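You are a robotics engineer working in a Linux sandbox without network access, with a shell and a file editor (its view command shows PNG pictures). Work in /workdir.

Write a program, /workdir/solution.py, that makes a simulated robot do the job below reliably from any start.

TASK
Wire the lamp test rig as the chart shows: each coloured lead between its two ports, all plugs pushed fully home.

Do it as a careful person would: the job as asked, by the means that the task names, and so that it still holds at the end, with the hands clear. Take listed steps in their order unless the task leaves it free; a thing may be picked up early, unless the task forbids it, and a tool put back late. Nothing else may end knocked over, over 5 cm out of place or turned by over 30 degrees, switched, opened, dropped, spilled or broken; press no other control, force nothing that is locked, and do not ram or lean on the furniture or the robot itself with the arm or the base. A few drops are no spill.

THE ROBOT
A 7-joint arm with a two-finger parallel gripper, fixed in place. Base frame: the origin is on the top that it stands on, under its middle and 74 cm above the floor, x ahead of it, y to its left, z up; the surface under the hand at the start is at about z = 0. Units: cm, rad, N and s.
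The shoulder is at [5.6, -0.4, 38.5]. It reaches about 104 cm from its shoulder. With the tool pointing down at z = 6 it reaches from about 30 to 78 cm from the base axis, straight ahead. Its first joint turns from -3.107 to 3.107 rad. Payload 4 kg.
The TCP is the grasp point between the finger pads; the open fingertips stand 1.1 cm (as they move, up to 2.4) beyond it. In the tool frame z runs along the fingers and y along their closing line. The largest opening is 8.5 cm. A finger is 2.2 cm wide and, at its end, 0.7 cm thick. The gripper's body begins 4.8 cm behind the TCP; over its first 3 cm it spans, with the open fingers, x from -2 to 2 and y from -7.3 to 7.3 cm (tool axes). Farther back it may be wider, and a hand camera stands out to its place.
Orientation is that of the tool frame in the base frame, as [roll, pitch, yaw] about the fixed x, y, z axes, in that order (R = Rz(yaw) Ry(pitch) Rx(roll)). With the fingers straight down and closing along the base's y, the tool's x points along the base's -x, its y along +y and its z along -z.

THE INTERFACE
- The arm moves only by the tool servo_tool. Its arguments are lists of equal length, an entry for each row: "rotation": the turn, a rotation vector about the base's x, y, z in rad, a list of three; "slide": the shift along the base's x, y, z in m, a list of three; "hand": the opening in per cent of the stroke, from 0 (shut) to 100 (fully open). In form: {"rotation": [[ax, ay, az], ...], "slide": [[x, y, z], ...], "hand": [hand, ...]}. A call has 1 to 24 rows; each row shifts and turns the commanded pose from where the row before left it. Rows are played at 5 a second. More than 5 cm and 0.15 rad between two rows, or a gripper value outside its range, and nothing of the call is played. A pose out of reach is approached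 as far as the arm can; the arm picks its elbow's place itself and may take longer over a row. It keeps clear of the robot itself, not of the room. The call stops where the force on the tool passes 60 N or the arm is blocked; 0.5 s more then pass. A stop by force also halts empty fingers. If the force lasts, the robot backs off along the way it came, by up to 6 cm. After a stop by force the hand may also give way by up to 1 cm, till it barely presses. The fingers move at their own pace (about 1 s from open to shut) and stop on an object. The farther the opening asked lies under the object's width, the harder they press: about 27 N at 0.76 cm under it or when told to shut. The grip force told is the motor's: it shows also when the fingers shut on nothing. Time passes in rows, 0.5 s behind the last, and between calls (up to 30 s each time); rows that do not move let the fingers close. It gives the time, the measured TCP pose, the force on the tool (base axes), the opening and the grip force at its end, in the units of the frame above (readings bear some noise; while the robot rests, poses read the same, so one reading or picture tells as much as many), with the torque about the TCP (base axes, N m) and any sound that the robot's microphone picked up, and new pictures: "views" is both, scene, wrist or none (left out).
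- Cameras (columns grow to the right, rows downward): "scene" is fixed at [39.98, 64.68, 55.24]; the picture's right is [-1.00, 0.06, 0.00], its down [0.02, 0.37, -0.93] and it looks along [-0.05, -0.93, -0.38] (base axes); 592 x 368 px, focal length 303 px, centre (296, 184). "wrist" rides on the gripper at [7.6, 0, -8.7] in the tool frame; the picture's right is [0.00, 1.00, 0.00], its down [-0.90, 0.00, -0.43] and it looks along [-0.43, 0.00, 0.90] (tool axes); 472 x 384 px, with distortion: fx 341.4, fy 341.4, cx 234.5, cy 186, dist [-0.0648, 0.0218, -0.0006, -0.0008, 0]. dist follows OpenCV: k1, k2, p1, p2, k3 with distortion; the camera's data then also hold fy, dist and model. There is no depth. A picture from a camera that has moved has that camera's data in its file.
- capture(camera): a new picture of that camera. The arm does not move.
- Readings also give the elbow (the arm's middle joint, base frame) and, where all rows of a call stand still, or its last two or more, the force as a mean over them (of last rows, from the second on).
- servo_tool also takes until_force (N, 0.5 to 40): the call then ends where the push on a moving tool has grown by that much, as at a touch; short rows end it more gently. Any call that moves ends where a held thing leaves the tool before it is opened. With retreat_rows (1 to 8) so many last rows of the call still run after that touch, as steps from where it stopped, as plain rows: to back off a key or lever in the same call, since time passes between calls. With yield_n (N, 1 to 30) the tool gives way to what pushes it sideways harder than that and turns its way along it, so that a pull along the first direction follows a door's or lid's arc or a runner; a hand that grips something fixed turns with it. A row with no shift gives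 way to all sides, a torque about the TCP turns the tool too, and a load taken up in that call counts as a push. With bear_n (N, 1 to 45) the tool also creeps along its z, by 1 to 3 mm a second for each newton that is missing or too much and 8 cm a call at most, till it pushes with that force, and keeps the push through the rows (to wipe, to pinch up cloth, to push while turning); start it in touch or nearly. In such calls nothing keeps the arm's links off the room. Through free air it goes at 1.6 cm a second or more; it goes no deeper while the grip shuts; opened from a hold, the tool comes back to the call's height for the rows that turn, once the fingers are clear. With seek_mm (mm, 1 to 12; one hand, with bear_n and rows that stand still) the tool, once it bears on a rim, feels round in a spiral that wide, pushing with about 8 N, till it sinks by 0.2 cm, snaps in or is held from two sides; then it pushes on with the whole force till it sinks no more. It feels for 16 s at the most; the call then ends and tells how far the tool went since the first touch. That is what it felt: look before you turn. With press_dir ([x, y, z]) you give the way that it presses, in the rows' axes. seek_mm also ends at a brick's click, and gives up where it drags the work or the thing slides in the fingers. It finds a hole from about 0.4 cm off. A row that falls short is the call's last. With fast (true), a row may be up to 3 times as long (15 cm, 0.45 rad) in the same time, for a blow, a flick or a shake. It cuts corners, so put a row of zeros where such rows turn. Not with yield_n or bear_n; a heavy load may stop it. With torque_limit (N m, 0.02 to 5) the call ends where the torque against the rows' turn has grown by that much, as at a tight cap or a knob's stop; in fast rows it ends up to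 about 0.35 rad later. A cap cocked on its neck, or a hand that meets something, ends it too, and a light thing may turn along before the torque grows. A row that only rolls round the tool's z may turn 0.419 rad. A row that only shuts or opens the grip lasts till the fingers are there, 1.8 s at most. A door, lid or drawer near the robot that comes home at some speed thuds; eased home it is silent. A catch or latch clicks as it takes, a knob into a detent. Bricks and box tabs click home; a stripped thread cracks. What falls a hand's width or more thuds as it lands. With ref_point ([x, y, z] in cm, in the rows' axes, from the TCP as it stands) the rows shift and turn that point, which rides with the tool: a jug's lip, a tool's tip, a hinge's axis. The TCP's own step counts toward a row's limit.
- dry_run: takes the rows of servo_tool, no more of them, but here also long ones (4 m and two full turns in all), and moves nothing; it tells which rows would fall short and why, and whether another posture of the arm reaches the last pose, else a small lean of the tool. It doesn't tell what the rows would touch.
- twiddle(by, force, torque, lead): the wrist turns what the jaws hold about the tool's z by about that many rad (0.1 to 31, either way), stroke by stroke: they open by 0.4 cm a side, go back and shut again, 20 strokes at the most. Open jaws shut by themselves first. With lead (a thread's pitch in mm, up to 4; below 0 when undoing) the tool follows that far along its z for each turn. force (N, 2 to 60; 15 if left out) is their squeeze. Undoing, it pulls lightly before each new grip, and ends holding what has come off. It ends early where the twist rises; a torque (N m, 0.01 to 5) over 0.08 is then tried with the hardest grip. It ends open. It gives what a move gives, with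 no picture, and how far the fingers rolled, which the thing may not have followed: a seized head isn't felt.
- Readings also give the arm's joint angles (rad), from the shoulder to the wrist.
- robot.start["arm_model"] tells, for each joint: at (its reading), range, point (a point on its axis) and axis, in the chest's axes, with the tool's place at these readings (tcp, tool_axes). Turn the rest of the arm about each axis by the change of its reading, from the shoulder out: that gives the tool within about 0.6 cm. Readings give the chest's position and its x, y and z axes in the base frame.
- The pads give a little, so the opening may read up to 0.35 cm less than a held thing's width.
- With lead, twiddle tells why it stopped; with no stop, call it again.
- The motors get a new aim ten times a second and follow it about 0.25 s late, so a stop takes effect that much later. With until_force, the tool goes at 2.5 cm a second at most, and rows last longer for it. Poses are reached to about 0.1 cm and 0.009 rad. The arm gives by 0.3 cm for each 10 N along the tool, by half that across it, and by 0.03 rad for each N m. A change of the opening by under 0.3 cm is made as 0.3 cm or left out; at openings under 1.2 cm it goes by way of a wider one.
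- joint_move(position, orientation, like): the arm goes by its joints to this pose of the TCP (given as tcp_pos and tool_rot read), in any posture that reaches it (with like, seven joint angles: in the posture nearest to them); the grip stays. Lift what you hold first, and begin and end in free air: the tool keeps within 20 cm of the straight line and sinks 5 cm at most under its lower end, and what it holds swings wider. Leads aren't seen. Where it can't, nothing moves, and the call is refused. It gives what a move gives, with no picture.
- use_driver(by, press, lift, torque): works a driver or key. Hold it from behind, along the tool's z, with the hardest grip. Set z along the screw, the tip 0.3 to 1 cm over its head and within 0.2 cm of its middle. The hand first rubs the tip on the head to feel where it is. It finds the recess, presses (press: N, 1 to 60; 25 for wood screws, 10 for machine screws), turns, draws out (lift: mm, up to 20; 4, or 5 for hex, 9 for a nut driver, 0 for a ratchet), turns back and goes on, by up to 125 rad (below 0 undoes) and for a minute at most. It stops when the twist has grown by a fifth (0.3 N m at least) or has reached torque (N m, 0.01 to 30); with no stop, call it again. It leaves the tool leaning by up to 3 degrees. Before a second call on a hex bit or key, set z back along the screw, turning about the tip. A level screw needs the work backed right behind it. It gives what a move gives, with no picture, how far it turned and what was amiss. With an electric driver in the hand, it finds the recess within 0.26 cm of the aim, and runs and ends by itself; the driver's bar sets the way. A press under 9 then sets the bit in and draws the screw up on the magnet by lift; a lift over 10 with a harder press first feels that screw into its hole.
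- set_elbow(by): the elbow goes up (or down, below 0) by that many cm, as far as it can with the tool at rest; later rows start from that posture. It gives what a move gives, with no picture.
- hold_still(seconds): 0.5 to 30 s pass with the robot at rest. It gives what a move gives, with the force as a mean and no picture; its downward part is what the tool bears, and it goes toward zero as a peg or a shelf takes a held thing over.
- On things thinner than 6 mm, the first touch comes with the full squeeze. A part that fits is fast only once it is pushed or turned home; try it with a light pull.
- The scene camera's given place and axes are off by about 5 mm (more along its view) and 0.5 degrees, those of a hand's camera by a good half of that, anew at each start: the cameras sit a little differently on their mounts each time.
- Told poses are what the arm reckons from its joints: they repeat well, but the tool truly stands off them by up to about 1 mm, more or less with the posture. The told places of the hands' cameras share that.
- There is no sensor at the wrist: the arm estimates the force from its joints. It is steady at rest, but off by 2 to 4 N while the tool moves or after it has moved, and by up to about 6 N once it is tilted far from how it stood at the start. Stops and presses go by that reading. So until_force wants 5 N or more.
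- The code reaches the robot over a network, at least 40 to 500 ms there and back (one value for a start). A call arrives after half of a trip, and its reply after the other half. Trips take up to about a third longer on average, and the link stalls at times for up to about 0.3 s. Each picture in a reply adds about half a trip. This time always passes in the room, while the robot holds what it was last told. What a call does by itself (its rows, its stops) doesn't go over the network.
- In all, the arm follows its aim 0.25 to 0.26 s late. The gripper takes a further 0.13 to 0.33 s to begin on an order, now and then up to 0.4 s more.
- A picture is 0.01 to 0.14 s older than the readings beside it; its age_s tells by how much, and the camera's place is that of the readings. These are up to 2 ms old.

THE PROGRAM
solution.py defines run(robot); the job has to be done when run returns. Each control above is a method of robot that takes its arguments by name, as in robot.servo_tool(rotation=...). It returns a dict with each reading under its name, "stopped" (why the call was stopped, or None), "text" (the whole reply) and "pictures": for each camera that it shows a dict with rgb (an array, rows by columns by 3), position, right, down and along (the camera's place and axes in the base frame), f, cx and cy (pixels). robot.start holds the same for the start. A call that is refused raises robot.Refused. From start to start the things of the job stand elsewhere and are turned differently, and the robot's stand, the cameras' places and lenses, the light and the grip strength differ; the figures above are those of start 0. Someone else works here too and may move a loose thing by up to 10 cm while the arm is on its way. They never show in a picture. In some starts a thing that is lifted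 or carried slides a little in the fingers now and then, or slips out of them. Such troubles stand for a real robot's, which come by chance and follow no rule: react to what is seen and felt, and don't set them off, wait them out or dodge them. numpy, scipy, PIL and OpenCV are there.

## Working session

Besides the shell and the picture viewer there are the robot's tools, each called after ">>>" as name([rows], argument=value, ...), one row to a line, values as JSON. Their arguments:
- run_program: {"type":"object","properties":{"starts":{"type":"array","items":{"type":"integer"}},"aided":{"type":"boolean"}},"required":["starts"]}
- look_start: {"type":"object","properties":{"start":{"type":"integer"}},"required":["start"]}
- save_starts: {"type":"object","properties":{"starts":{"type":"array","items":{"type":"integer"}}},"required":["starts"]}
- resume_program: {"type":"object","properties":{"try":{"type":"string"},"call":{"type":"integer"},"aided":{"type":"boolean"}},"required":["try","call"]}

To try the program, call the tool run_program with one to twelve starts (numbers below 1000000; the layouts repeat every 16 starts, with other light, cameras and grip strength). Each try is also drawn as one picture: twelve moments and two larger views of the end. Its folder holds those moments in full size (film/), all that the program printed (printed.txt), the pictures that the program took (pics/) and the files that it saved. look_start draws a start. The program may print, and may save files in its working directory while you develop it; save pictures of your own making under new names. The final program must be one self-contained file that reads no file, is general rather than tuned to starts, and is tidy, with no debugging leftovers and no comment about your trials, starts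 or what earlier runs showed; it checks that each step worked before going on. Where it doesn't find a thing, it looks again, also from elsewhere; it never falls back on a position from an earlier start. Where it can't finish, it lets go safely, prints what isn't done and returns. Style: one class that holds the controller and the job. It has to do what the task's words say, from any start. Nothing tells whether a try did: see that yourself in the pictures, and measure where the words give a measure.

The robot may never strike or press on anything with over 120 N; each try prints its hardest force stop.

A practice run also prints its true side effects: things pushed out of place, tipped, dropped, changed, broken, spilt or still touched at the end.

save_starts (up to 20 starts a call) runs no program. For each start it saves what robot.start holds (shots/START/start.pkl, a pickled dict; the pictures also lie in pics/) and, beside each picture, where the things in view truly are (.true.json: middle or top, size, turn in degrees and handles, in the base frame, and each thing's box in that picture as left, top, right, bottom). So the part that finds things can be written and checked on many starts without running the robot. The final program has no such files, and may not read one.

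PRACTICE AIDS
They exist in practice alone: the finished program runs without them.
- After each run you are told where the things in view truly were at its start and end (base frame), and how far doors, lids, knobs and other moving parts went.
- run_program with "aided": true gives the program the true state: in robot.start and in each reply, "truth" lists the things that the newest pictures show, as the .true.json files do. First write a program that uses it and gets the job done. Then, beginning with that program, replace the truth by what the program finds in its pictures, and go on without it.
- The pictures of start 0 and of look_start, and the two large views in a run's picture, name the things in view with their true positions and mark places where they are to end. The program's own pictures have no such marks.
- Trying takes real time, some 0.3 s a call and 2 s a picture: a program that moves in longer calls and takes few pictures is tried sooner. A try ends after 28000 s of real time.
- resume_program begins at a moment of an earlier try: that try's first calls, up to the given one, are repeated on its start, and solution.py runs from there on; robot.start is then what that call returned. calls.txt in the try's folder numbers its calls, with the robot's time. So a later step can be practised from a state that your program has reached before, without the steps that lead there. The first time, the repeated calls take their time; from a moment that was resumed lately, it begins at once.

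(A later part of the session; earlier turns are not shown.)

```bash
cd /workdir && ls && wc -l src/* && cat src/80_job.py src/90_run.py
```

```text
base_dev.py
build.sh
crop.py
data.py
ed.py
endpics.py
final.py
geo.py
held.pkl
kin.py
lg.sh
lib.py
mk_held.py
mont.py
old
pics
runs
shots
show.py
sm.py
solution.py
src
start0
t_b.py
t_c.py
t_coarse.py
t_h2.py
t_h3.py
t_held.py
t_insp.py
t_insp2.py
t_plan.py
t_plugs.py
t_ports.py
t_reg.py
t_shape.py
t_shape2.py
t_view.py
t_x.py
t_zoom.py
truth.py
v
  153 src/00_head.py
  179 src/10_motion.py
   69 src/20_rig.py
   46 src/25_ports.py
   52 src/30_chart.py
  118 src/40_bench.py
   65 src/45_measure.py
  166 src/50_grasp.py
  110 src/60_handle.py
  141 src/70_insert.py
  154 src/80_job.py
    4 src/90_run.py
    9 src/dev_anew.py
   31 src/dev_base.py
   38 src/dev_blind.py
    3 src/dev_cap.py
   45 src/dev_collect.py
   48 src/dev_jam.py
   15 src/dev_proud.py
   18 src/dev_pull.py
   37 src/dev_run.py
   17 src/dev_seek.py
   40 src/dev_shed.py
   43 src/dev_t.py
    8 src/dev_x.py
 1609 total

    # ------------------------------------------------------------------ the job

    def open_ports(self, colour):
        return [port for port in self.chart[colour] if port not in self.filled]

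    def survey(self):
        """Plan view of the bench with its loose plugs; while some are missing, it looks from more places."""
        plan = None
        for x, y, distance, slant in ((10, 0, 48, 0.08), (5, -12, 32, 0.5), (5, 12, 32, 0.5),
                                      (12, -22, 38, 0), (12, 22, 38, 0)):
            pose = self.vantage(np.array([x, y, 0.0]), distance, 0, slant)
            if plan is None or self.reachable(pose):
                plan = self.scan(self.look(pose), plan)
            if len(plan.plugs) + len(self.filled) == len(PORT_Y):
                break
        return plan

    def narrow(self, colour):
        """Whether a lead's ports are so close together that its loop will reach far over the bench."""
        return np.ptp(PORT_Y[self.chart[colour]]) < 10

    def choose(self, plan):
        """The next plug and its port: finish a begun lead unless its loop would bury a plug, else work from the rig outward."""
        def urgency(plug):
            begun, middle = len(self.open_ports(plug.colour)) == 1, PORT_Y[self.chart[plug.colour]].mean()
            buries = any(other.colour != plug.colour and other.place[0] < 16.5 and abs(other.place[1] - middle) < 8
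                         for other in plan.plugs)
            waits = buries and self.narrow(plug.colour) and plug.place[0] > 6 and not self.setbacks[plug.colour]
            return plug.place[0] + begun * (10 if waits else -30) + 5 * max(self.setbacks[plug.colour] - 2, 0)

        colour = min(plan.plugs, key=urgency).colour
        ports = self.open_ports(colour)
        ends = sorted((plug for plug in plan.plugs if plug.colour == colour), key=lambda plug: plug.place[1])
        if len(ends) == 1:
            return ends[0], min(ports, key=lambda port: abs(PORT_Y[port] - ends[0].place[1]))
        ease = [2 if self.plugging_grasp(plan, end, port) else 1 if self.shifting_grasp(plan, end)
                else 0 if self.rolling_pose(plan, end) is not None else -1 for end, port in zip(ends, ports)]

        def merit(k):
            """The easier end, or one out of reach that would stay there; drag the other along only if that does it good."""
            spans = [np.linalg.norm(end.place[:2] - [8, PORT_Y[port]]) for end, port in zip(ends, ports[::-1])]
            if ease[k] < 1 and self.stretch(np.array([*ends[k].place, 0, 0, 0])) > MAX_STRETCH and spans[k] < CABLE_LENGTH:
                return np.inf
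            return 15 * ease[k] + (spans[1 - k] if ease[1 - k] < 2 or self.narrow(colour) else -spans[1 - k])

        k = (max((0, 1), key=merit) + self.setbacks[colour] // PATIENCE) % 2
        return ends[k], ports[k]

    def close_in(self, wide, plug):
        """Plan view from close above a plug, from several sides if need be, and the plug in it; None if it is gone."""
        for yaw, slant in ((self.outward(plug.place), 0.0), (0.0, 0.35), (plug.yaw, 0.3)):
            pose = self.vantage(plug.place, 24, yaw, slant)
            if slant == 0 or self.reachable(pose):
                plan = self.scan(self.look(pose), wide, plug.place)
                for other in plan.plugs:
                    if other.colour == plug.colour and np.linalg.norm(other.place - plug.place) < 3:
                        return plan, other
        return plan, plug if self.shows(plan, plug.colour, plug.place, plug.yaw) else None

    def advance(self, wide):
        """Put one plug into its port, or else move it to where it can be taken better."""
        plug, port = self.choose(wide)
        self.setbacks[plug.colour] += 1
        plan, plug = self.close_in(wide, plug)
        if plug is None:
            self.log("lost")
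            return
        self.log("==", plug.colour, port, plug.place, plug.yaw, plug.score)
        grasp = self.plugging_grasp(plan, plug, port) or self.shifting_grasp(plan, plug)
        if grasp is None:
            if not (self.pull_cable(plan, plug) or self.roll_out(plan, plug)):
                self.log("stuck")
                self.setbacks[plug.colour] += PATIENCE - 1
                self.failed_grasps = []
            return
        self.log("grasp", np.array(grasp.option), grasp.depth)
        grasp, held = self.pick_up(plan, grasp, port)
        if grasp is None:
            return
        if held is None or not self.can_plug(port, held):
            self.park(plan, grasp)
        elif self.plug_in(port, held):
            self.filled[port] = plug.colour
        elif self.holds(PLUG_RADIUS):
            self.park(plan, grasp)
        else:  # The plug has left the fingers, and may be hanging in its port.
            self.log("dropped", self.pose(), self.reading["grip_width"])
            self.let_go()
            self.filled[port] = plug.colour
            self.secure([port])
        if port in self.filled:
            self.setbacks, self.failed_grasps = dict.fromkeys(self.chart, 0), []

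    def secure(self, ports):
        """Check the plugs in these ports, and push home any that stand out."""
        for pushes in range(4):
            gaps = self.inspect([port for port in ports if port in self.filled])
            self.proud = [port for port, gap in gaps.items() if gap > MAX_GAP]
            if pushes == 3 or not self.proud:
                break
            for port in self.proud:
                self.reseat(port, gaps[port])

    def wire(self):
        """Plug in whatever lies loose until all ports are filled and checked, or nothing more can be done."""
        self.grip(READY_OPENING)
        for _ in range(MAX_STEPS):
            plan, count = self.survey(), len(self.filled)
            begun = [colour for colour in self.chart if len(self.open_ports(colour)) == 1]
            stuck = [colour for colour in begun if self.setbacks[colour] >= PATIENCE]
            if stuck:
                self.lay_anew(plan, stuck[0])
                self.setbacks[stuck[0]], self.failed_grasps = 0, []
            elif plan.plugs:
                self.advance(plan)
            else:
                self.secure(list(self.filled))
                if len(self.filled) == len(PORT_Y) or (len(self.filled) == count and not begun):
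                    return
                if len(self.filled) == count:
                    self.setbacks[begun[0]] = PATIENCE
        self.secure(list(self.filled))

    def withdraw(self):
        """Lay down whatever is still held, and take the hand clear."""
        if self.opening == 0 and self.holds(PLUG_RADIUS):
            self.creep(self.pose() * [1, 1, 0, 1, 1, 1] + [0, 0, 0.4, 0, 0, 0], force=7, step=1.0)
            self.let_go()
        self.rise(CLEAR_HEIGHT + 6)

    def report(self):
        faults = [f"the {colour} lead is not in {PORT_NAMES[port]}" for colour in self.chart for port in self.open_ports(colour)]
        faults += [f"the plug in {PORT_NAMES[port]} is not fully home" for port in self.proud]
        if self.chart and not faults:
            print("Done: all leads are wired as the chart shows, and all plugs are home.")
        else:
            print("Not done:", "; ".join(faults) or "no lead is wired")

    def run(self):
        try:
            if not self.find_rig():
                print("The rig was not found.")
            elif not self.learn_chart():
                print("The chart could not be read.")
            elif not any(self.calibrate() for _ in range(2)):
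                print("The ports could not be measured.")
            else:
                self.wire()
        except self.robot.Refused as refusal:
            print("The arm refused a move:", refusal)
        self.withdraw()
        self.log("filled", self.filled)
        self.report()


def run(robot):
    Wiring(robot).run()
```

```bash
cd /workdir && cat src/00_head.py src/10_motion.py
```

```text
"""Wire the lamp test rig as its chart shows.

The job is worked out in the rig's own frame: the origin lies on the bench under the middle of the
front panel, x points out of the panel, y runs from the supply to the lamp and z is up (cm, rad).
A pose of the hand is [x, y, z, yaw, pitch, roll] of the point midway between the fingertips.
At yaw 0 the hand camera is on the side away from the rig and a held plug points at the panel.
"""
from itertools import product
from types import SimpleNamespace

import cv2
import numpy as np
from scipy.optimize import least_squares
from scipy.spatial.transform import Rotation

# The rig: five boxes in a row, each with a plus and a minus port.
BOX_PITCH, BOX_WIDTH, BOX_DEPTH, BOX_TOP = 8.8, 8.3, 8.0, 6.3
BOX_TINTS = [(0.85, -0.1, -0.3), (0.0, 0.03, -0.4), (-0.45, 0.45, -0.25), (0.35, -0.9, 0.0), (-0.6, -0.4, -0.25)]
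WOOD_TINT = (0.2, -0.35, 0.1)
PORT_Y = np.array([(box - 2) * BOX_PITCH + side for box in range(5) for side in (-2.1, 2.1)])
PORT_Z, PORT_RADIUS, PORT_RIM = 4.2, 0.85, 0.1
RIG_END = 2 * BOX_PITCH + BOX_WIDTH / 2
PORT_NAMES = [f"{box} {sign}" for box in ("supply", "switch", "meter", "resistor", "lamp") for sign in "+-"]
CHART_TINTS = {"red": (0.9, 0.0), "yellow": (0.25, -0.9), "green": (-0.6, -0.35), "blue": (-0.4, 0.55), "black": (0, 0)}

# The plugs, and the plan view of the bench in which they are sought.
PLUG_RADIUS, BODY, PIN, CABLE_RADIUS, CABLE_LENGTH = 0.65, 2.7, 1.5, 0.2, 31.0
DROOP = 13.0  # How far from its port a cable hangs above the bench.
PLUG_LINES = [  # One side's edges, seen from behind and above: (x from the body's middle, radius, degrees from the top).
    [(-1.35, 0.667, -22.5), (-1.35, 0.667, 22.5), (-1.35, 0.667, 67.5), (-0.15, 0.667, 67.5), (1.05, 0.667, 67.5)],
    [(1.05, 0.667, -22.5), (1.05, 0.667, 22.5), (1.05, 0.667, 67.5)],
    [(-1.35, 0.667, 22.5), (-0.15, 0.667, 22.5), (1.05, 0.667, 22.5)],
    [(1.38, 0.56, -22.5), (1.38, 0.56, 22.5), (1.38, 0.56, 67.5)],
    [(1.05, 0.667, 112.5), (1.38, 0.56, 112.5), (1.38, 0.52, 135)],
    [(2.28, 0.26, -15), (2.28, 0.26, 15), (2.28, 0.26, 50)],
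    [(1.72, 0.33, 97), (2.28, 0.26, 100), (2.28, 0.26, 135)],
    [(-1.95, 0.19, 90), (-2.71, 0.19, 90)],
    [(-2.93, 0.11, -45), (-2.93, 0.11, 45)]]
BENCH_EDGE = 21.5
CELL, MAP_CORNER, MAP_SHAPE = 0.08, np.array([-6.0, -40.0]), (400, 1000)

# The hand and the arm.
TIP, STROKE = 2.4, 8.5
FINGERS_DOWN = np.diag([1.0, -1.0, -1.0])
CAMERA_PLACE, CAMERA_LEAN = np.array([7.6, 0.0, -8.7 - TIP]), 0.445
READY_OPENING, MAX_STRETCH, MAX_TWIST = 2.3, 71.0, 2.8
CARRY_HEIGHT, CLEAR_HEIGHT, TOP_HEIGHT = 7.3, 21.0, 40.0
MOUNT_DOUBT = np.array([0.4, 0.4, 0.6, 0.01, 0.01, 0.01])
JOINT_GIVE = np.array([0.7, 0.7, 0.7, 0.7, 3.6, 3.6, 3.6]) * 1e-3

# The job.
MAX_STEPS, PATIENCE, MAX_GAP = 80, 6, 0.13


def turn_z(angle):
    c, s = np.cos(angle), np.sin(angle)
    return np.array([[c, -s, 0.0], [s, c, 0.0], [0.0, 0.0, 1.0]])


def wrap(angle):
    return (angle + np.pi) % (2 * np.pi) - np.pi


def hand_axes(yaw, pitch, roll):
    """The hand's own frame, x to its camera and z up its fingers: a pitch leans it to the camera's side."""
    return Rotation.from_euler("ZXY", [yaw, roll, pitch]).as_matrix()


def tool_axes(yaw, pitch, roll):
    return hand_axes(yaw, pitch, roll) @ FINGERS_DOWN


def level(yaw):
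    return np.array([np.cos(yaw), np.sin(yaw), 0.0])


def blend(first, second, share):
    """A pose between two others; its lean changes evenly in the room, which keeps the wrist within their reach."""
    pose = first + share * (second - first)
    leans = [turn_z(end[3] - pose[3])[:2, :2] @ end[:3:-1] for end in (first, second)]
    pose[:3:-1] = leans[0] + share * (leans[1] - leans[0])
    return pose


def clearance(pose, opening, points):
    """Least distance of points from the outline of the hand and its camera; below zero inside it."""
    x, y, z = ((points - pose[:3]) @ tool_axes(*pose[3:])).T
    half_x = np.interp(-z, [3.4, 3.7, 9.7, 10.0], [1.1, 2.0, 2.0, 5.7])
    half_y = np.interp(-z, [0, 1.05, 4.7, 5.2, 9.7], [*(opening / 2 + np.array([0.75, 1.45, 2.9, 3.15])), 6.9])
    hand = np.max([abs(x) - half_x, abs(y) - half_y, z], axis=0)
    camera = np.max([abs(x - 7.5) - 3.2, abs(y) - 4.5, z + 9.3], axis=0)
    return np.min(np.minimum(hand, camera), initial=np.inf)


def project(view, points):
    """Pixels of points; those behind the camera or far to its side land outside the picture."""
    local = (np.asarray(points, float) - view.position) @ view.axes
    depth = np.maximum(local[..., 2], 1e-6)
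    x, y = np.clip(local[..., 0] / depth, -2, 2), np.clip(local[..., 1] / depth, -2, 2)
    k1, k2, p1, p2, k3 = view.dist
    r = x * x + y * y
    gain = 1 + r * (k1 + r * (k2 + r * k3))
    u = x * gain + 2 * p1 * x * y + p2 * (r + 2 * x * x)
    v = y * gain + p1 * (r + 2 * y * y) + 2 * p2 * x * y
    return np.stack([u, v], -1) * view.focal + view.centre


def sample(view, image, points, outside=0.0):
    """Values of an image of this view at a two-dimensional array of points."""
    pixels = project(view, points).astype(np.float32)
    return cv2.remap(image, pixels[..., 0], pixels[..., 1], cv2.INTER_LINEAR, borderValue=(outside,) * 4)


def grid(origin, down, across, rows, columns):
    """Points at origin + row * down + column * across."""
    rows, columns = np.asarray(rows, float), np.asarray(columns, float)
    return np.asarray(origin, float) + rows[:, None, None] * down + columns[None, :, None] * across


def ramp(values, low, high):
    return np.clip((values - low) / (high - low), 0, 1)


def bump(values):
    return np.exp(-np.square(values))


def backdrop(values, seen, width):
    """What is left of a plan view when all rises narrower than width are cut off."""
    square = np.ones((round(width / CELL) | 1,) * 2)
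    low = cv2.erode(np.where(seen, cv2.blur(values, (3, 3)), np.float32(9)), square)
    return cv2.dilate(np.where(seen, low, np.float32(-9)), square)


def fill_gaps(values, width):
    """A plan view with all dips narrower than width filled, such as the gleam on a plug."""
    return cv2.morphologyEx(np.float32(values), cv2.MORPH_CLOSE, np.ones((round(width / CELL) | 1,) * 2))


def vertex(values):
    """Where the parabola through three values peaks, from the middle one."""
    return 0.5 * (values[0] - values[2]) / min(values[0] - 2 * values[1] + values[2], -1e-9)


def tints(rgb):
    """Log red/green, log blue/green and log brightness; shade changes only the last."""
    rgb = rgb.astype(np.float32) + 6
    return np.stack([np.log(rgb[..., 0] / rgb[..., 1]), np.log(rgb[..., 2] / rgb[..., 1]), np.log(rgb.mean(-1))], -1)


EX, EY, EZ = np.eye(3)


class Wiring:
    """Controller and job."""

    def __init__(self, robot):
        self.robot = robot
        self.reading = robot.start
        self.origin, self.heading = np.zeros(3), 0.0
        self.mount = np.zeros(6)
        self.opening = STROKE
        self.aim = self.tcp_pose()
        model = robot.start["arm_model"]
        self.shoulder = np.array([*model["point"][0][:2], model["point"][1][2]]) + robot.start["chest position"]
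        self.wrist_length = np.linalg.norm(np.subtract(model["tcp"], model["point"][5]))
        self.heard = ""
        self.wood = np.float32([*WOOD_TINT[:2], 4.8])
        self.chart, self.filled, self.proud = {}, {}, []
        self.setbacks, self.failed_grasps = dict.fromkeys(CHART_TINTS, 0), []

    # ------------------------------------------------------------------ moving

    def tcp_pose(self):
        """Measured place and axes of the TCP in the base frame."""
        return np.array(self.reading["tcp_pos"]), Rotation.from_euler("xyz", self.reading["tool_rot"]).as_matrix()

    def to_base(self, pose):
        axes = turn_z(self.heading) @ tool_axes(*pose[3:])
        return self.origin + turn_z(self.heading) @ pose[:3] - TIP * axes[:, 2], axes

    def from_base(self, place, axes):
        back = turn_z(-self.heading)
        tip = back @ (place + TIP * axes[:, 2] - self.origin)
        yaw, roll, pitch = Rotation.from_matrix(back @ axes @ FINGERS_DOWN).as_euler("ZXY")
        return np.array([*tip, self.unwind(yaw, tip), pitch, roll])

    def pose(self):
        return self.from_base(*self.tcp_pose())

    def outward(self, point):
        """Direction from the arm's first joint to a point: the yaw at which the last joint is centred."""
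        ray = np.asarray(point[:3]) - turn_z(-self.heading) @ (self.shoulder - self.origin)
        return np.arctan2(ray[1], ray[0])

    def unwind(self, yaw, point):
        return self.outward(point) + wrap(yaw - self.outward(point))

    def stretch(self, pose):
        """Distance of the wrist from the shoulder."""
        place, axes = self.to_base(pose)
        return np.linalg.norm(place - self.wrist_length * axes[:, 2] - self.shoulder)

    def play(self, targets, rest=0, **options):
        """Send one row for each TCP pose of the base frame; False if the arm stopped early."""
        targets = list(targets) + [targets[-1]] * rest
        hand = float(np.clip(100 * self.opening / STROKE, 0, 100))
        for first in range(0, len(targets), 24):
            chain = [self.aim] + targets[first:first + 24]
            self.reading = self.robot.servo_tool(
                rotation=[Rotation.from_matrix(b[1] @ a[1].T).as_rotvec().tolist() for a, b in zip(chain, chain[1:])],
                slide=[((b[0] - a[0]) / 100).tolist() for a, b in zip(chain, chain[1:])],
                hand=[hand] * (len(chain) - 1), **options)
            self.heard += "".join(line for line in self.reading["text"].splitlines() if line.startswith("heard"))
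            if self.reading["stopped"]:
                self.aim = self.tcp_pose()
                return False
            self.aim = chain[-1]
        return True

    def move(self, pose, step=4.0, **options):
        """Go to a pose on a straight line, in rows of at most step cm; True if the hand gets there."""
        self.aim, start, pose = self.tcp_pose(), self.pose(), np.array(pose, float)
        pose[3] = self.unwind(pose[3], pose)
        turn = 1.2 * abs(pose[3] - start[3]) + np.linalg.norm(blend(start, pose, 1e-3)[4:] - start[4:]) * 1e3
        count = int(max((np.linalg.norm((pose - start)[:3]) + TIP * turn) / step, turn / 0.14)) + 1
        self.play([self.to_base(blend(start, pose, (k + 1) / count)) for k in range(count)], **options)
        miss = abs(self.pose() - pose)
        return not self.reading["stopped"] and miss[:3].max() < 0.6 and miss[3:].max() < 0.08

    def creep(self, pose, force=9, step=1.5, **options):
        """Move among the cables, stopping at a pull or touch; one stop may be a cable that then slides off."""
        if self.move(pose, step, until_force=force, **options):
            return True
        return "left the tool" not in str(self.reading["stopped"]) and self.move(pose, step, until_force=force, **options)

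    def grip(self, opening, **options):
        self.opening = opening
        return self.play([self.aim], rest=1, **options)

    def reachable(self, pose):
        return self.stretch(pose) < MAX_STRETCH and abs(wrap(pose[3] - self.outward(pose))) < MAX_TWIST

    def rise(self, height):
        """Go straight up; where a cable holds the hand, give it slack, turn and work the fingers to shed it."""
        for turn, opening in ((0, self.opening), (0.4, 4.0), (-0.8, 0.6), (0.8, 4.0), (-0.4, 0.6)):
            pose = self.pose()
            if pose[2] > height - 1:
                break
            if turn:
                self.log("snagged")
                pose += [0, 0, min(10 - pose[2], 0) / 2, turn, 0, 0]
                self.creep(pose)
                self.grip(opening)
            self.creep([*pose[:2], height, *pose[3:]])

    def visit(self, pose, **options):
        """Go to a pose by a way that passes over all cables."""
        self.rise(CLEAR_HEIGHT)
        if pose[2] >= CLEAR_HEIGHT:
            return self.move(pose, **options)
        self.move([*pose[:2], CLEAR_HEIGHT, *pose[3:]])
        return self.creep(pose, **options)

    def linkage(self, angles):
        """At these joint angles: a point on each joint's axis, those axes, and the TCP's pose, all in the base frame."""
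        model = self.robot.start["arm_model"]
        turn, shift, pivots, axes = np.eye(3), np.array(self.reading["chest position"], float), [], []
        for pivot, axis, rest, angle in zip(model["point"], model["axis"], model["at"], angles):
            pivots.append(turn @ pivot + shift)
            axes.append(turn @ axis)
            joint = Rotation.from_rotvec(np.multiply(axis, angle - rest)).as_matrix()
            turn, shift = turn @ joint, shift + turn @ (pivot - joint @ pivot)
        return np.array(pivots), np.array(axes), (turn @ model["tcp"] + shift, turn @ np.transpose(model["tool_axes"]))

    def by_joints(self, tcp, posture):
        """Go by the joints to a TCP pose of the base frame, near this posture; False if there is no way."""
        try:
            self.reading = self.robot.joint_move(position=tcp[0].tolist(), like=posture.tolist(),
                                                 orientation=Rotation.from_matrix(tcp[1]).as_euler("xyz").tolist())
        except self.robot.Refused:
            return False
        self.aim = self.tcp_pose()
        return not self.reading["stopped"]

    def swing(self, pose):
        """Go to a high pose with the elbow up and the wrist unwound; where the stand is in the way, over its top."""
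        posture = np.array([wrap(self.heading + self.outward(pose)), 0.6, 0, 1.1, 0, 1.4, wrap(pose[3] - self.outward(pose))])
        if self.by_joints(self.to_base(pose), posture):
            return True
        self.log("swing refused")
        present = np.array(self.reading["joint angles"])
        up, down = (np.linspace(ends, [ends[0], 0, 0, 0.15, 0, 0.3, ends[6]], 5)[1:] for ends in (present, posture))
        for angles in (*up, *down[::-1]):
            self.by_joints(self.linkage(angles)[2], angles)
        return self.by_joints(self.to_base(pose), posture)

    # ------------------------------------------------------------------ pictures

    @staticmethod
    def vantage(point, distance, yaw, slant, rise=0.2):
        """The pose that sees a point from this distance, slant off the vertical, rise above the picture's middle."""
        pitch = slant + rise - CAMERA_LEAN
        camera = point + distance * (np.sin(slant) * level(yaw) + np.cos(slant) * EZ)
        return np.array([*(camera - tool_axes(yaw, pitch, 0) @ CAMERA_PLACE), yaw, pitch, 0.0])

    def make_view(self, picture, on_hand=True):
        view = SimpleNamespace(
            rgb=np.asarray(picture["rgb"]), on_hand=on_hand, tcp=self.tcp_pose(),
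            told=(np.array(picture["position"], float), np.array([picture[k] for k in ("right", "down", "along")], float).T),
            focal=np.array([picture["f"], picture.get("fy", picture["f"])]), centre=np.array([picture["cx"], picture["cy"]]),
            dist=np.array(picture.get("dist", np.zeros(5)), float))
        return self.place_view(view)

    def place_view(self, view):
        """Put the camera into the rig frame, corrected by what is known of its mount."""
        position, axes = view.told
        if view.on_hand:
            position = position + axes @ self.mount[:3]
            axes = axes @ Rotation.from_rotvec(self.mount[3:]).as_matrix()
        back = turn_z(-self.heading)
        view.position, view.axes = back @ (position - self.origin), back @ axes
        return view

    def picture(self):
        """The hand camera's view from where the hand is."""
        self.play([self.aim], views="wrist")
        return self.make_view(self.reading["pictures"]["wrist"])

    def look(self, pose):
        self.visit(pose, rest=2)
        return self.picture()
```

```bash
cd /workdir && cat src/50_grasp.py src/60_handle.py
```

```text
    # ------------------------------------------------------------------ planning a grasp

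    def fixed_points(self, plan=None):
        """Points on all that the hand must not touch: the rig, the plugs in it and bulky things on the bench."""
        along, back = np.arange(-RIG_END, RIG_END + 0.1, 0.5), np.arange(-BOX_DEPTH, 0, 0.5)
        heights = np.linspace(0.3, BOX_TOP + 0.3, 8)
        parts = [grid(0 * EX, EY, EZ, along, heights), grid(heights[-1] * EZ, EX, EY, back[::3], along[::2]),
                 grid(RIG_END * EY, EX, EZ, back, heights), grid(-RIG_END * EY, EX, EZ, back, heights),
                 grid((BOX_TOP + 2.4) * EZ, EX, EY, [-5, -3], along[::2])]
        for port, height in product(self.filled, (-PLUG_RADIUS, PLUG_RADIUS)):
            parts.append(grid([0, PORT_Y[port], PORT_Z + height], EX, EY, [0.5, 1.5, 2.5, 3.2], [-0.65, 0.65]))
            parts.append(grid([0, PORT_Y[port], PORT_Z + height / 2], EX, EY, [4, 5], [0]))
        if plan is not None:
            spots = plan.cells[::6, ::6][plan.bulky[::6, ::6]]
            parts += [spots, spots + 3 * EZ]
        return np.concatenate([part.reshape(-1, 3) for part in parts])

    def loose_points(self, plan, target):
        """Points on the leads other than the target: all of them, and those that stand higher than a flat cable."""
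        offset = plan.cells - target.place
        along, across = offset @ level(target.yaw), abs(offset @ level(target.yaw + np.pi / 2))
        is_plug = target.radius == PLUG_RADIUS
        itself = (abs(along) < 3.6) & (across < target.radius + 0.45)
        body = (abs(along) < BODY / 2) & (across < target.radius - 0.2)
        every, high = np.zeros((2, *MAP_SHAPE), bool)
        for colour, share in plan.colours.items():
            mask = (share > 0.6) & (plan.cells[..., 0] < BENCH_EDGE)
            if colour == target.colour:
                mask &= ~itself
            elif colour == "black":
                mask &= ~(is_plug & (along < -1) & (along > -3.4) & (across < 0.4))
            mask = cv2.morphologyEx(np.uint8(mask), cv2.MORPH_OPEN, np.ones((3, 3)))
            every |= mask > 0
            high |= cv2.morphologyEx(mask, cv2.MORPH_OPEN, np.ones((10, 10))) > 0
            high |= (mask > 0) & (cv2.dilate(np.uint8(body & (mask > 0)), np.ones((45, 45))) > 0)
            for port in (port for port, lead in self.filled.items() if lead == colour):
                high |= (mask > 0) & (np.linalg.norm(plan.cells[..., :2] - [0, PORT_Y[port]], axis=-1) < DROOP)
        plugs = [grid(plug.place, level(plug.yaw), level(plug.yaw + np.pi / 2), np.arange(-2.8, 2.3, 0.3), [-0.2, 0.2])
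                 for plug in plan.plugs if plug is not target]
        return [np.concatenate([plan.cells[::2, ::2][mask[::2, ::2]], np.reshape(plugs, (-1, 3))]) * [1, 1, 0]
                for mask in (every, high)]

    @staticmethod
    def grasp_pose(target, shift, turn, pitch, roll, opening, floor):
        """The pose that has the target between the pads and the fingertips floor above the bench, and its depth."""
        axes = tool_axes(target.yaw + turn, pitch, roll)
        lowest = 1.1 * abs(axes[2, 0]) + (opening / 2 + 0.72) * abs(axes[2, 1])
        depth = (floor + lowest - target.radius) / axes[2, 2]
        middle = target.place * [1, 1, 0] + target.radius * EZ + shift * level(target.yaw)
        return np.array([*(middle + depth * axes[:, 2]), target.yaw + turn, pitch, roll]), depth

    def best_grasp(self, plan, target, options, least_depth, accept=lambda grasp: True):
        """The first of the options (shift, turn, pitch, roll, opening, floor) that is in reach and touches nothing."""
        near = lambda points, reach: points[np.linalg.norm((points - target.place)[:, :2], axis=1) < reach]
        shoulders = [grid(plug.place + 0.25 * EZ, level(plug.yaw), level(plug.yaw + np.pi / 2), [-1, 0, 1], [-0.25, 0.25])
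                     for plug in plan.plugs if plug is not target]
        fixed = near(np.concatenate([self.fixed_points(plan), np.reshape(shoulders, (-1, 3))]), 18)
        every, high = (near(points, 5) for points in self.loose_points(plan, target))
        for option in options:
            pose, depth = self.grasp_pose(target, *option)
            opening, floor = option[4:]
            if depth < least_depth or any(np.linalg.norm(pose[:2] - failed[:2]) < 0.45 for failed in self.failed_grasps):
                continue
            if clearance(pose, opening, fixed) < 0.3 or not self.reachable(pose):
                continue
            shadow = np.array([*pose[:2], 0, pose[3], 0, 0])
            if clearance(shadow, opening, (high if floor > 2 * CABLE_RADIUS else every) + 0.1 * EZ) < -0.05:
                continue
            grasp = SimpleNamespace(target=target, option=option, pose=pose, opening=opening, depth=depth)
            if accept(grasp):
                return grasp
        return None

    def can_plug(self, port, held):
        """Whether a plug that sits like this in the hand can be pushed home in the port."""
        return (-1.05 < held[0] < 0.5 and held[2] > 0.08 and self.reachable(self.socket_pose(port, held, 2.0))
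                and clearance(self.socket_pose(port, held, -PIN), READY_OPENING, self.fixed_points()) > 0.12)

    def plugging_grasp(self, plan, plug, port):
        """A firm grasp with which the plug can be pushed into the port."""
        def fits(grasp):
            place = (plug.place + 0.15 * level(plug.yaw) - grasp.pose[:3]) @ hand_axes(*grasp.pose[3:])
            return self.can_plug(port, np.array([*place, 0, plug.tilt - grasp.pose[4], 0]))

        pitches = plug.tilt + np.array([0.04, 0.12, -0.06, 0.2, 0.28, 0.35])
        options = sorted(product((0.45, 0.75), (0.0,), pitches, np.linspace(-0.24, 0.24, 13), (2.3, 1.9), (0.1, 0.43)),
                         key=lambda o: o[0] + abs(o[2] - plug.tilt) + 1.5 * abs(o[3]) - 0.2 * o[4] + 2 * o[5])
        return self.best_grasp(plan, plug, options, 0.15, fits)

    def shifting_grasp(self, plan, plug):
        """Any grasp that will do to carry the plug to a better spot."""
        options = sorted(product((0, 0.6, -0.6, 1.2, -1.2, 1.7, -1.7), (0.0, np.pi), (0, 0.15, -0.15, 0.3, -0.3),
                                 np.linspace(-0.28, 0.28, 9), (2.3, 1.8), (0.08, 0.46)),
                         key=lambda o: 0.3 * abs(o[0]) + 0.05 * o[1] + abs(o[2]) + 1.5 * abs(o[3]) - 0.1 * o[4] + o[5])
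        return self.best_grasp(plan, plug, options, 0.15)

    @staticmethod
    def cable_pieces(plan, plug):
        """Follow the plug's cable in steps of 1 cm; the pieces that can be seen, each with its length from the plug."""
        spots = plan.cells[(plan.colours[plug.colour] > 0.6) & (plan.cells[..., 0] < BENCH_EDGE - 1)][:, :2]
        place, heading, pieces = plug.place[:2] + 2.4 * level(plug.yaw)[:2], plug.yaw, []
        for length in range(1, 19):
            ahead = spots - place
            ahead = ahead[(abs(np.linalg.norm(ahead, axis=1) - 1) < 0.15) & (ahead @ level(heading)[:2] > 0.75)]
            if len(ahead) > 3:
                heading = np.arctan2(*ahead.mean(axis=0)[::-1])
            place = place + level(heading)[:2]
            if len(ahead) > 3:
                pieces.append(SimpleNamespace(colour=plug.colour, place=np.array([*place, CABLE_RADIUS]), yaw=heading,
                                              radius=CABLE_RADIUS, length=length))
        return pieces

    def cable_grasp(self, plan, plug):
        """A pinch on the plug's cable, as near to the plug as there is room, else where it lies over other cables."""
        pieces = self.cable_pieces(plan, plug)
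        for floor in (0.02, 0.42):
            options = sorted(((0.0, flip + skew, pitch, 0.0, 1.5 + 2.2 * abs(np.tan(skew)), floor) for flip, skew, pitch
                              in product((0, np.pi), (0, 0.3, -0.3, 0.6, -0.6), (0, 0.12, -0.12, 0.24, -0.24))),
                             key=lambda o: 0.02 * abs(o[1]) + abs(o[2]) + 0.2 * o[4])
            for piece in pieces:
                grasp = self.best_grasp(plan, piece, options, -0.08 - floor)
                if grasp:
                    return grasp
        return None

    def rolling_pose(self, plan, plug):
        """Where the shut fingertips can rest on a plug to roll it away from the rig, or None."""
        fixed = self.fixed_points(plan)
        for ahead, pitch in product(np.arange(-0.7, 0.8, 0.2), (0.0, 0.1, 0.2, 0.3)):
            pose = np.array([*(plug.place + ahead * EX + (PLUG_RADIUS - ahead * pitch) * EZ), 0, pitch, 0])
            if plug.place[0] < 5 and clearance(pose, 0.0, fixed) > 0.3 and self.reachable(pose):
                return pose
        return None

    def anchor(self, colour):
        """Where the cable leaves the lead's plug that is in the rig already, or None."""
        return next((np.array([BODY + 1, PORT_Y[port], PORT_Z]) for port, lead in self.filled.items() if lead == colour), None)

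    def pulling_goal(self, plan, plug, piece):
        """Where to draw a pinched piece of cable: onward and to the bench's middle, but not into a wired lead."""
        goal, anchor = piece.place + 6 * level(piece.yaw) + (5 if plug.place[0] < 12 else -6) * EX, self.anchor(plug.colour)
        goal = np.clip(goal, [9, -RIG_END + 2, 0], [BENCH_EDGE - 3, RIG_END - 2, 0])
        if anchor is not None:
            goal = anchor + (goal - anchor) * min(1, (CABLE_LENGTH - 4 - piece.length) / np.linalg.norm(goal - anchor))
        wired = [plan.cells[plan.colours[lead] > 0.6] for lead in set(self.filled.values()) - {plug.colour}]
        return next((point for point in np.linspace(piece.place, goal, 16)[5:]
                     if any(np.any(np.linalg.norm((cells - point)[:, :2], axis=1) < 1.8) for cells in wired)), goal)

    def parking_spot(self, plan, plug):
        """A free place near the plug, within its cable's reach, where it can be taken from straight above."""
        every, high = (points + EZ for points in self.loose_points(plan, plug))
        fixed, anchor = self.fixed_points(plan), self.anchor(plug.colour)
        yaw = self.outward(plug.place) + np.clip(wrap(plug.yaw - self.outward(plug.place)), -2.2, 2.2)

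        def merit(pose):
            distance = np.linalg.norm((pose[:3] - plug.place)[:2])
            span = 0 if anchor is None else np.linalg.norm(pose[:3] + 2.4 * level(yaw) - anchor)
            room = sum(weight * min(clearance(pose + [*(k * level(yaw)), 0, 0, 0], 1.0, points), 0.7)
                       for k in (-0.8, 1.0) for weight, points in ((0.4, every), (1.0, high)))
            return (room - 2 * max(1.5 - clearance(pose, READY_OPENING, fixed), 0) - 0.08 * distance
                    - max(2.5 - distance, 0) - max(span - CABLE_LENGTH + 5, 0))

        spots = (np.array([x, y, 0, yaw, 0, 0])
                 for x, y in product(np.arange(6, BENCH_EDGE - 3, 0.5), np.arange(-RIG_END - 1, RIG_END + 2, 1.0)))
        return max((pose for pose in spots if self.stretch(pose) < MAX_STRETCH - 1), key=merit)

    # ------------------------------------------------------------------ taking and putting down

    @staticmethod
    def backed(pose, distance):
        """The pose drawn back along the fingers."""
        return pose + [*(distance * hand_axes(*pose[3:])[:, 2]), 0, 0, 0]

    def take(self, grasp):
        """Look once more, reach down and close on the target; True if it is held."""
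        target, pose = grasp.target, grasp.pose
        self.opening = grasp.opening
        ready = self.creep(self.backed(pose, 7.5), rest=2)
        if ready and target.radius == PLUG_RADIUS:
            ready = self.shows(self.map_bench(self.picture()), target.colour, target.place, target.yaw)
        if ready:
            if self.creep(self.backed(pose, 1.5), force=7, step=1.0, rest=1):
                self.move(pose, step=0.25, until_force=6, rest=1)
            self.log("short", self.pose()[2] - pose[2])
            if self.pose()[2] < pose[2] + 0.5 + max(grasp.depth, 0):
                self.grip(0.0)
                self.log("grip", self.pose() - pose, self.reading["grip_width"], self.reading["grip_force"])
                if self.holds(target.radius):
                    return True
            self.log("take failed", self.pose()[2] - pose[2], self.reading["grip_width"])
            self.let_go(grasp.opening)
        self.log("no take")
        self.failed_grasps.append(pose)
        return False

    def pick_up(self, plan, grasp, port):
        """Take a plug; gives the grasp that holds it and its place in the hand, each None if there is none.

        Where its cable props it up at a slant that does not suit the port, it is taken again by a hand at that slant."""
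        plug, (shift, turn) = grasp.target, grasp.option[:2]
        if not self.take(grasp):
            return None, None
        held = self.measure_taken(plug) if turn == 0 and abs(shift) < 1 else None
        if held is not None and plug.tilt == 0 and not self.can_plug(port, held):
            plug.tilt = held[4] + self.pose()[4]
            better = self.plugging_grasp(plan, plug, port) if abs(plug.tilt) > 0.1 else None
            if better:
                self.log("regrasp", plug.tilt, np.array(better.option))
                self.let_go(grasp.opening)
                return self.pick_up(plan, better, port)
        return grasp, held

    def holds(self, radius):
        width = self.reading["grip_width"]
        return 1.0 < width < 1.5 if radius == PLUG_RADIUS else 0.06 < width < 0.6

    def let_go(self, opening=READY_OPENING):
        self.grip(opening)
        self.lift(max(self.pose()[2] + 4, CARRY_HEIGHT))

    def lift(self, height):
        pose = self.pose()
        return self.creep(self.backed(pose, (height - pose[2]) / hand_axes(*pose[3:])[2, 2]), step=1.0)

    def put_down(self, grasp, spot):
        """Lay what is held on the bench, its middle at spot (x, y, z, yaw), and let go."""
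        shift, turn, pitch = grasp.option[:3]
        there = SimpleNamespace(place=spot[:3], yaw=spot[3], radius=grasp.target.radius)
        pose, depth = self.grasp_pose(there, shift, np.pi * (turn > np.pi / 2), pitch, 0.0, 1.4, 0.1)
        pose[2] += max(depth - grasp.depth, 0)
        if not self.creep([*pose[:2], max(self.pose()[2], pose[2] + 2), *pose[3:]], step=1.0):
            here = self.pose()
            pose = np.array([*here[:2], pose[2] + 0.3, *here[3:]])
        if clearance(pose, READY_OPENING, self.fixed_points()) > 0.2:
            self.creep(pose + [0, 0, 1.2, 0, 0, 0], force=7, step=1.0) and self.move(pose, step=0.3, until_force=6)
        self.let_go()

    def park(self, plan, grasp):
        """Carry the held plug to a better spot."""
        spot = self.parking_spot(plan, grasp.target)
        self.log("park", spot)
        self.lift(CARRY_HEIGHT if self.pose()[0] > 5 or self.pose()[2] > 3 else 2.0)
        if self.holds(PLUG_RADIUS):
            self.put_down(grasp, spot)
        else:
            self.log("fell")
            self.failed_grasps.append(grasp.pose)
            self.let_go()

    def pull_cable(self, plan, plug):
        """Draw a plug that cannot be taken into the open by its cable; False if there is no room to pinch it."""
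        grasp = self.cable_grasp(plan, plug)
        if grasp is None:
            return False
        piece, goal = grasp.target, self.pulling_goal(plan, plug, grasp.target)
        self.log("pull", piece.place, piece.length, np.array(grasp.option), goal)
        if self.take(grasp):
            self.lift(2.0)
            yaw = np.arctan2(*(goal - plug.place)[1::-1])
            self.put_down(grasp, np.array([*goal, piece.yaw + np.clip(wrap(yaw - piece.yaw), -0.8, 0.8)]))
        return True

    def roll_out(self, plan, plug):
        """Roll a plug away from the rig under the shut fingertips; False if there is no room for that."""
        pose = self.rolling_pose(plan, plug)
        if pose is None:
            return False
        self.log("roll", pose)
        self.opening = 0.0
        if self.creep(self.backed(pose, 7.0)) and self.creep(self.backed(pose, 0.8), force=7, step=1.0, rest=1):
            self.move(pose, step=0.2, until_force=5)
            self.move(self.pose() + [2 * (plug.place[0] - pose[0] + 1.1), 0, 0, 0, 0, 0], step=0.2, bear_n=6)
            self.log("rolled", self.pose(), self.reading["force"])
        self.lift(CARRY_HEIGHT)
        return True
```

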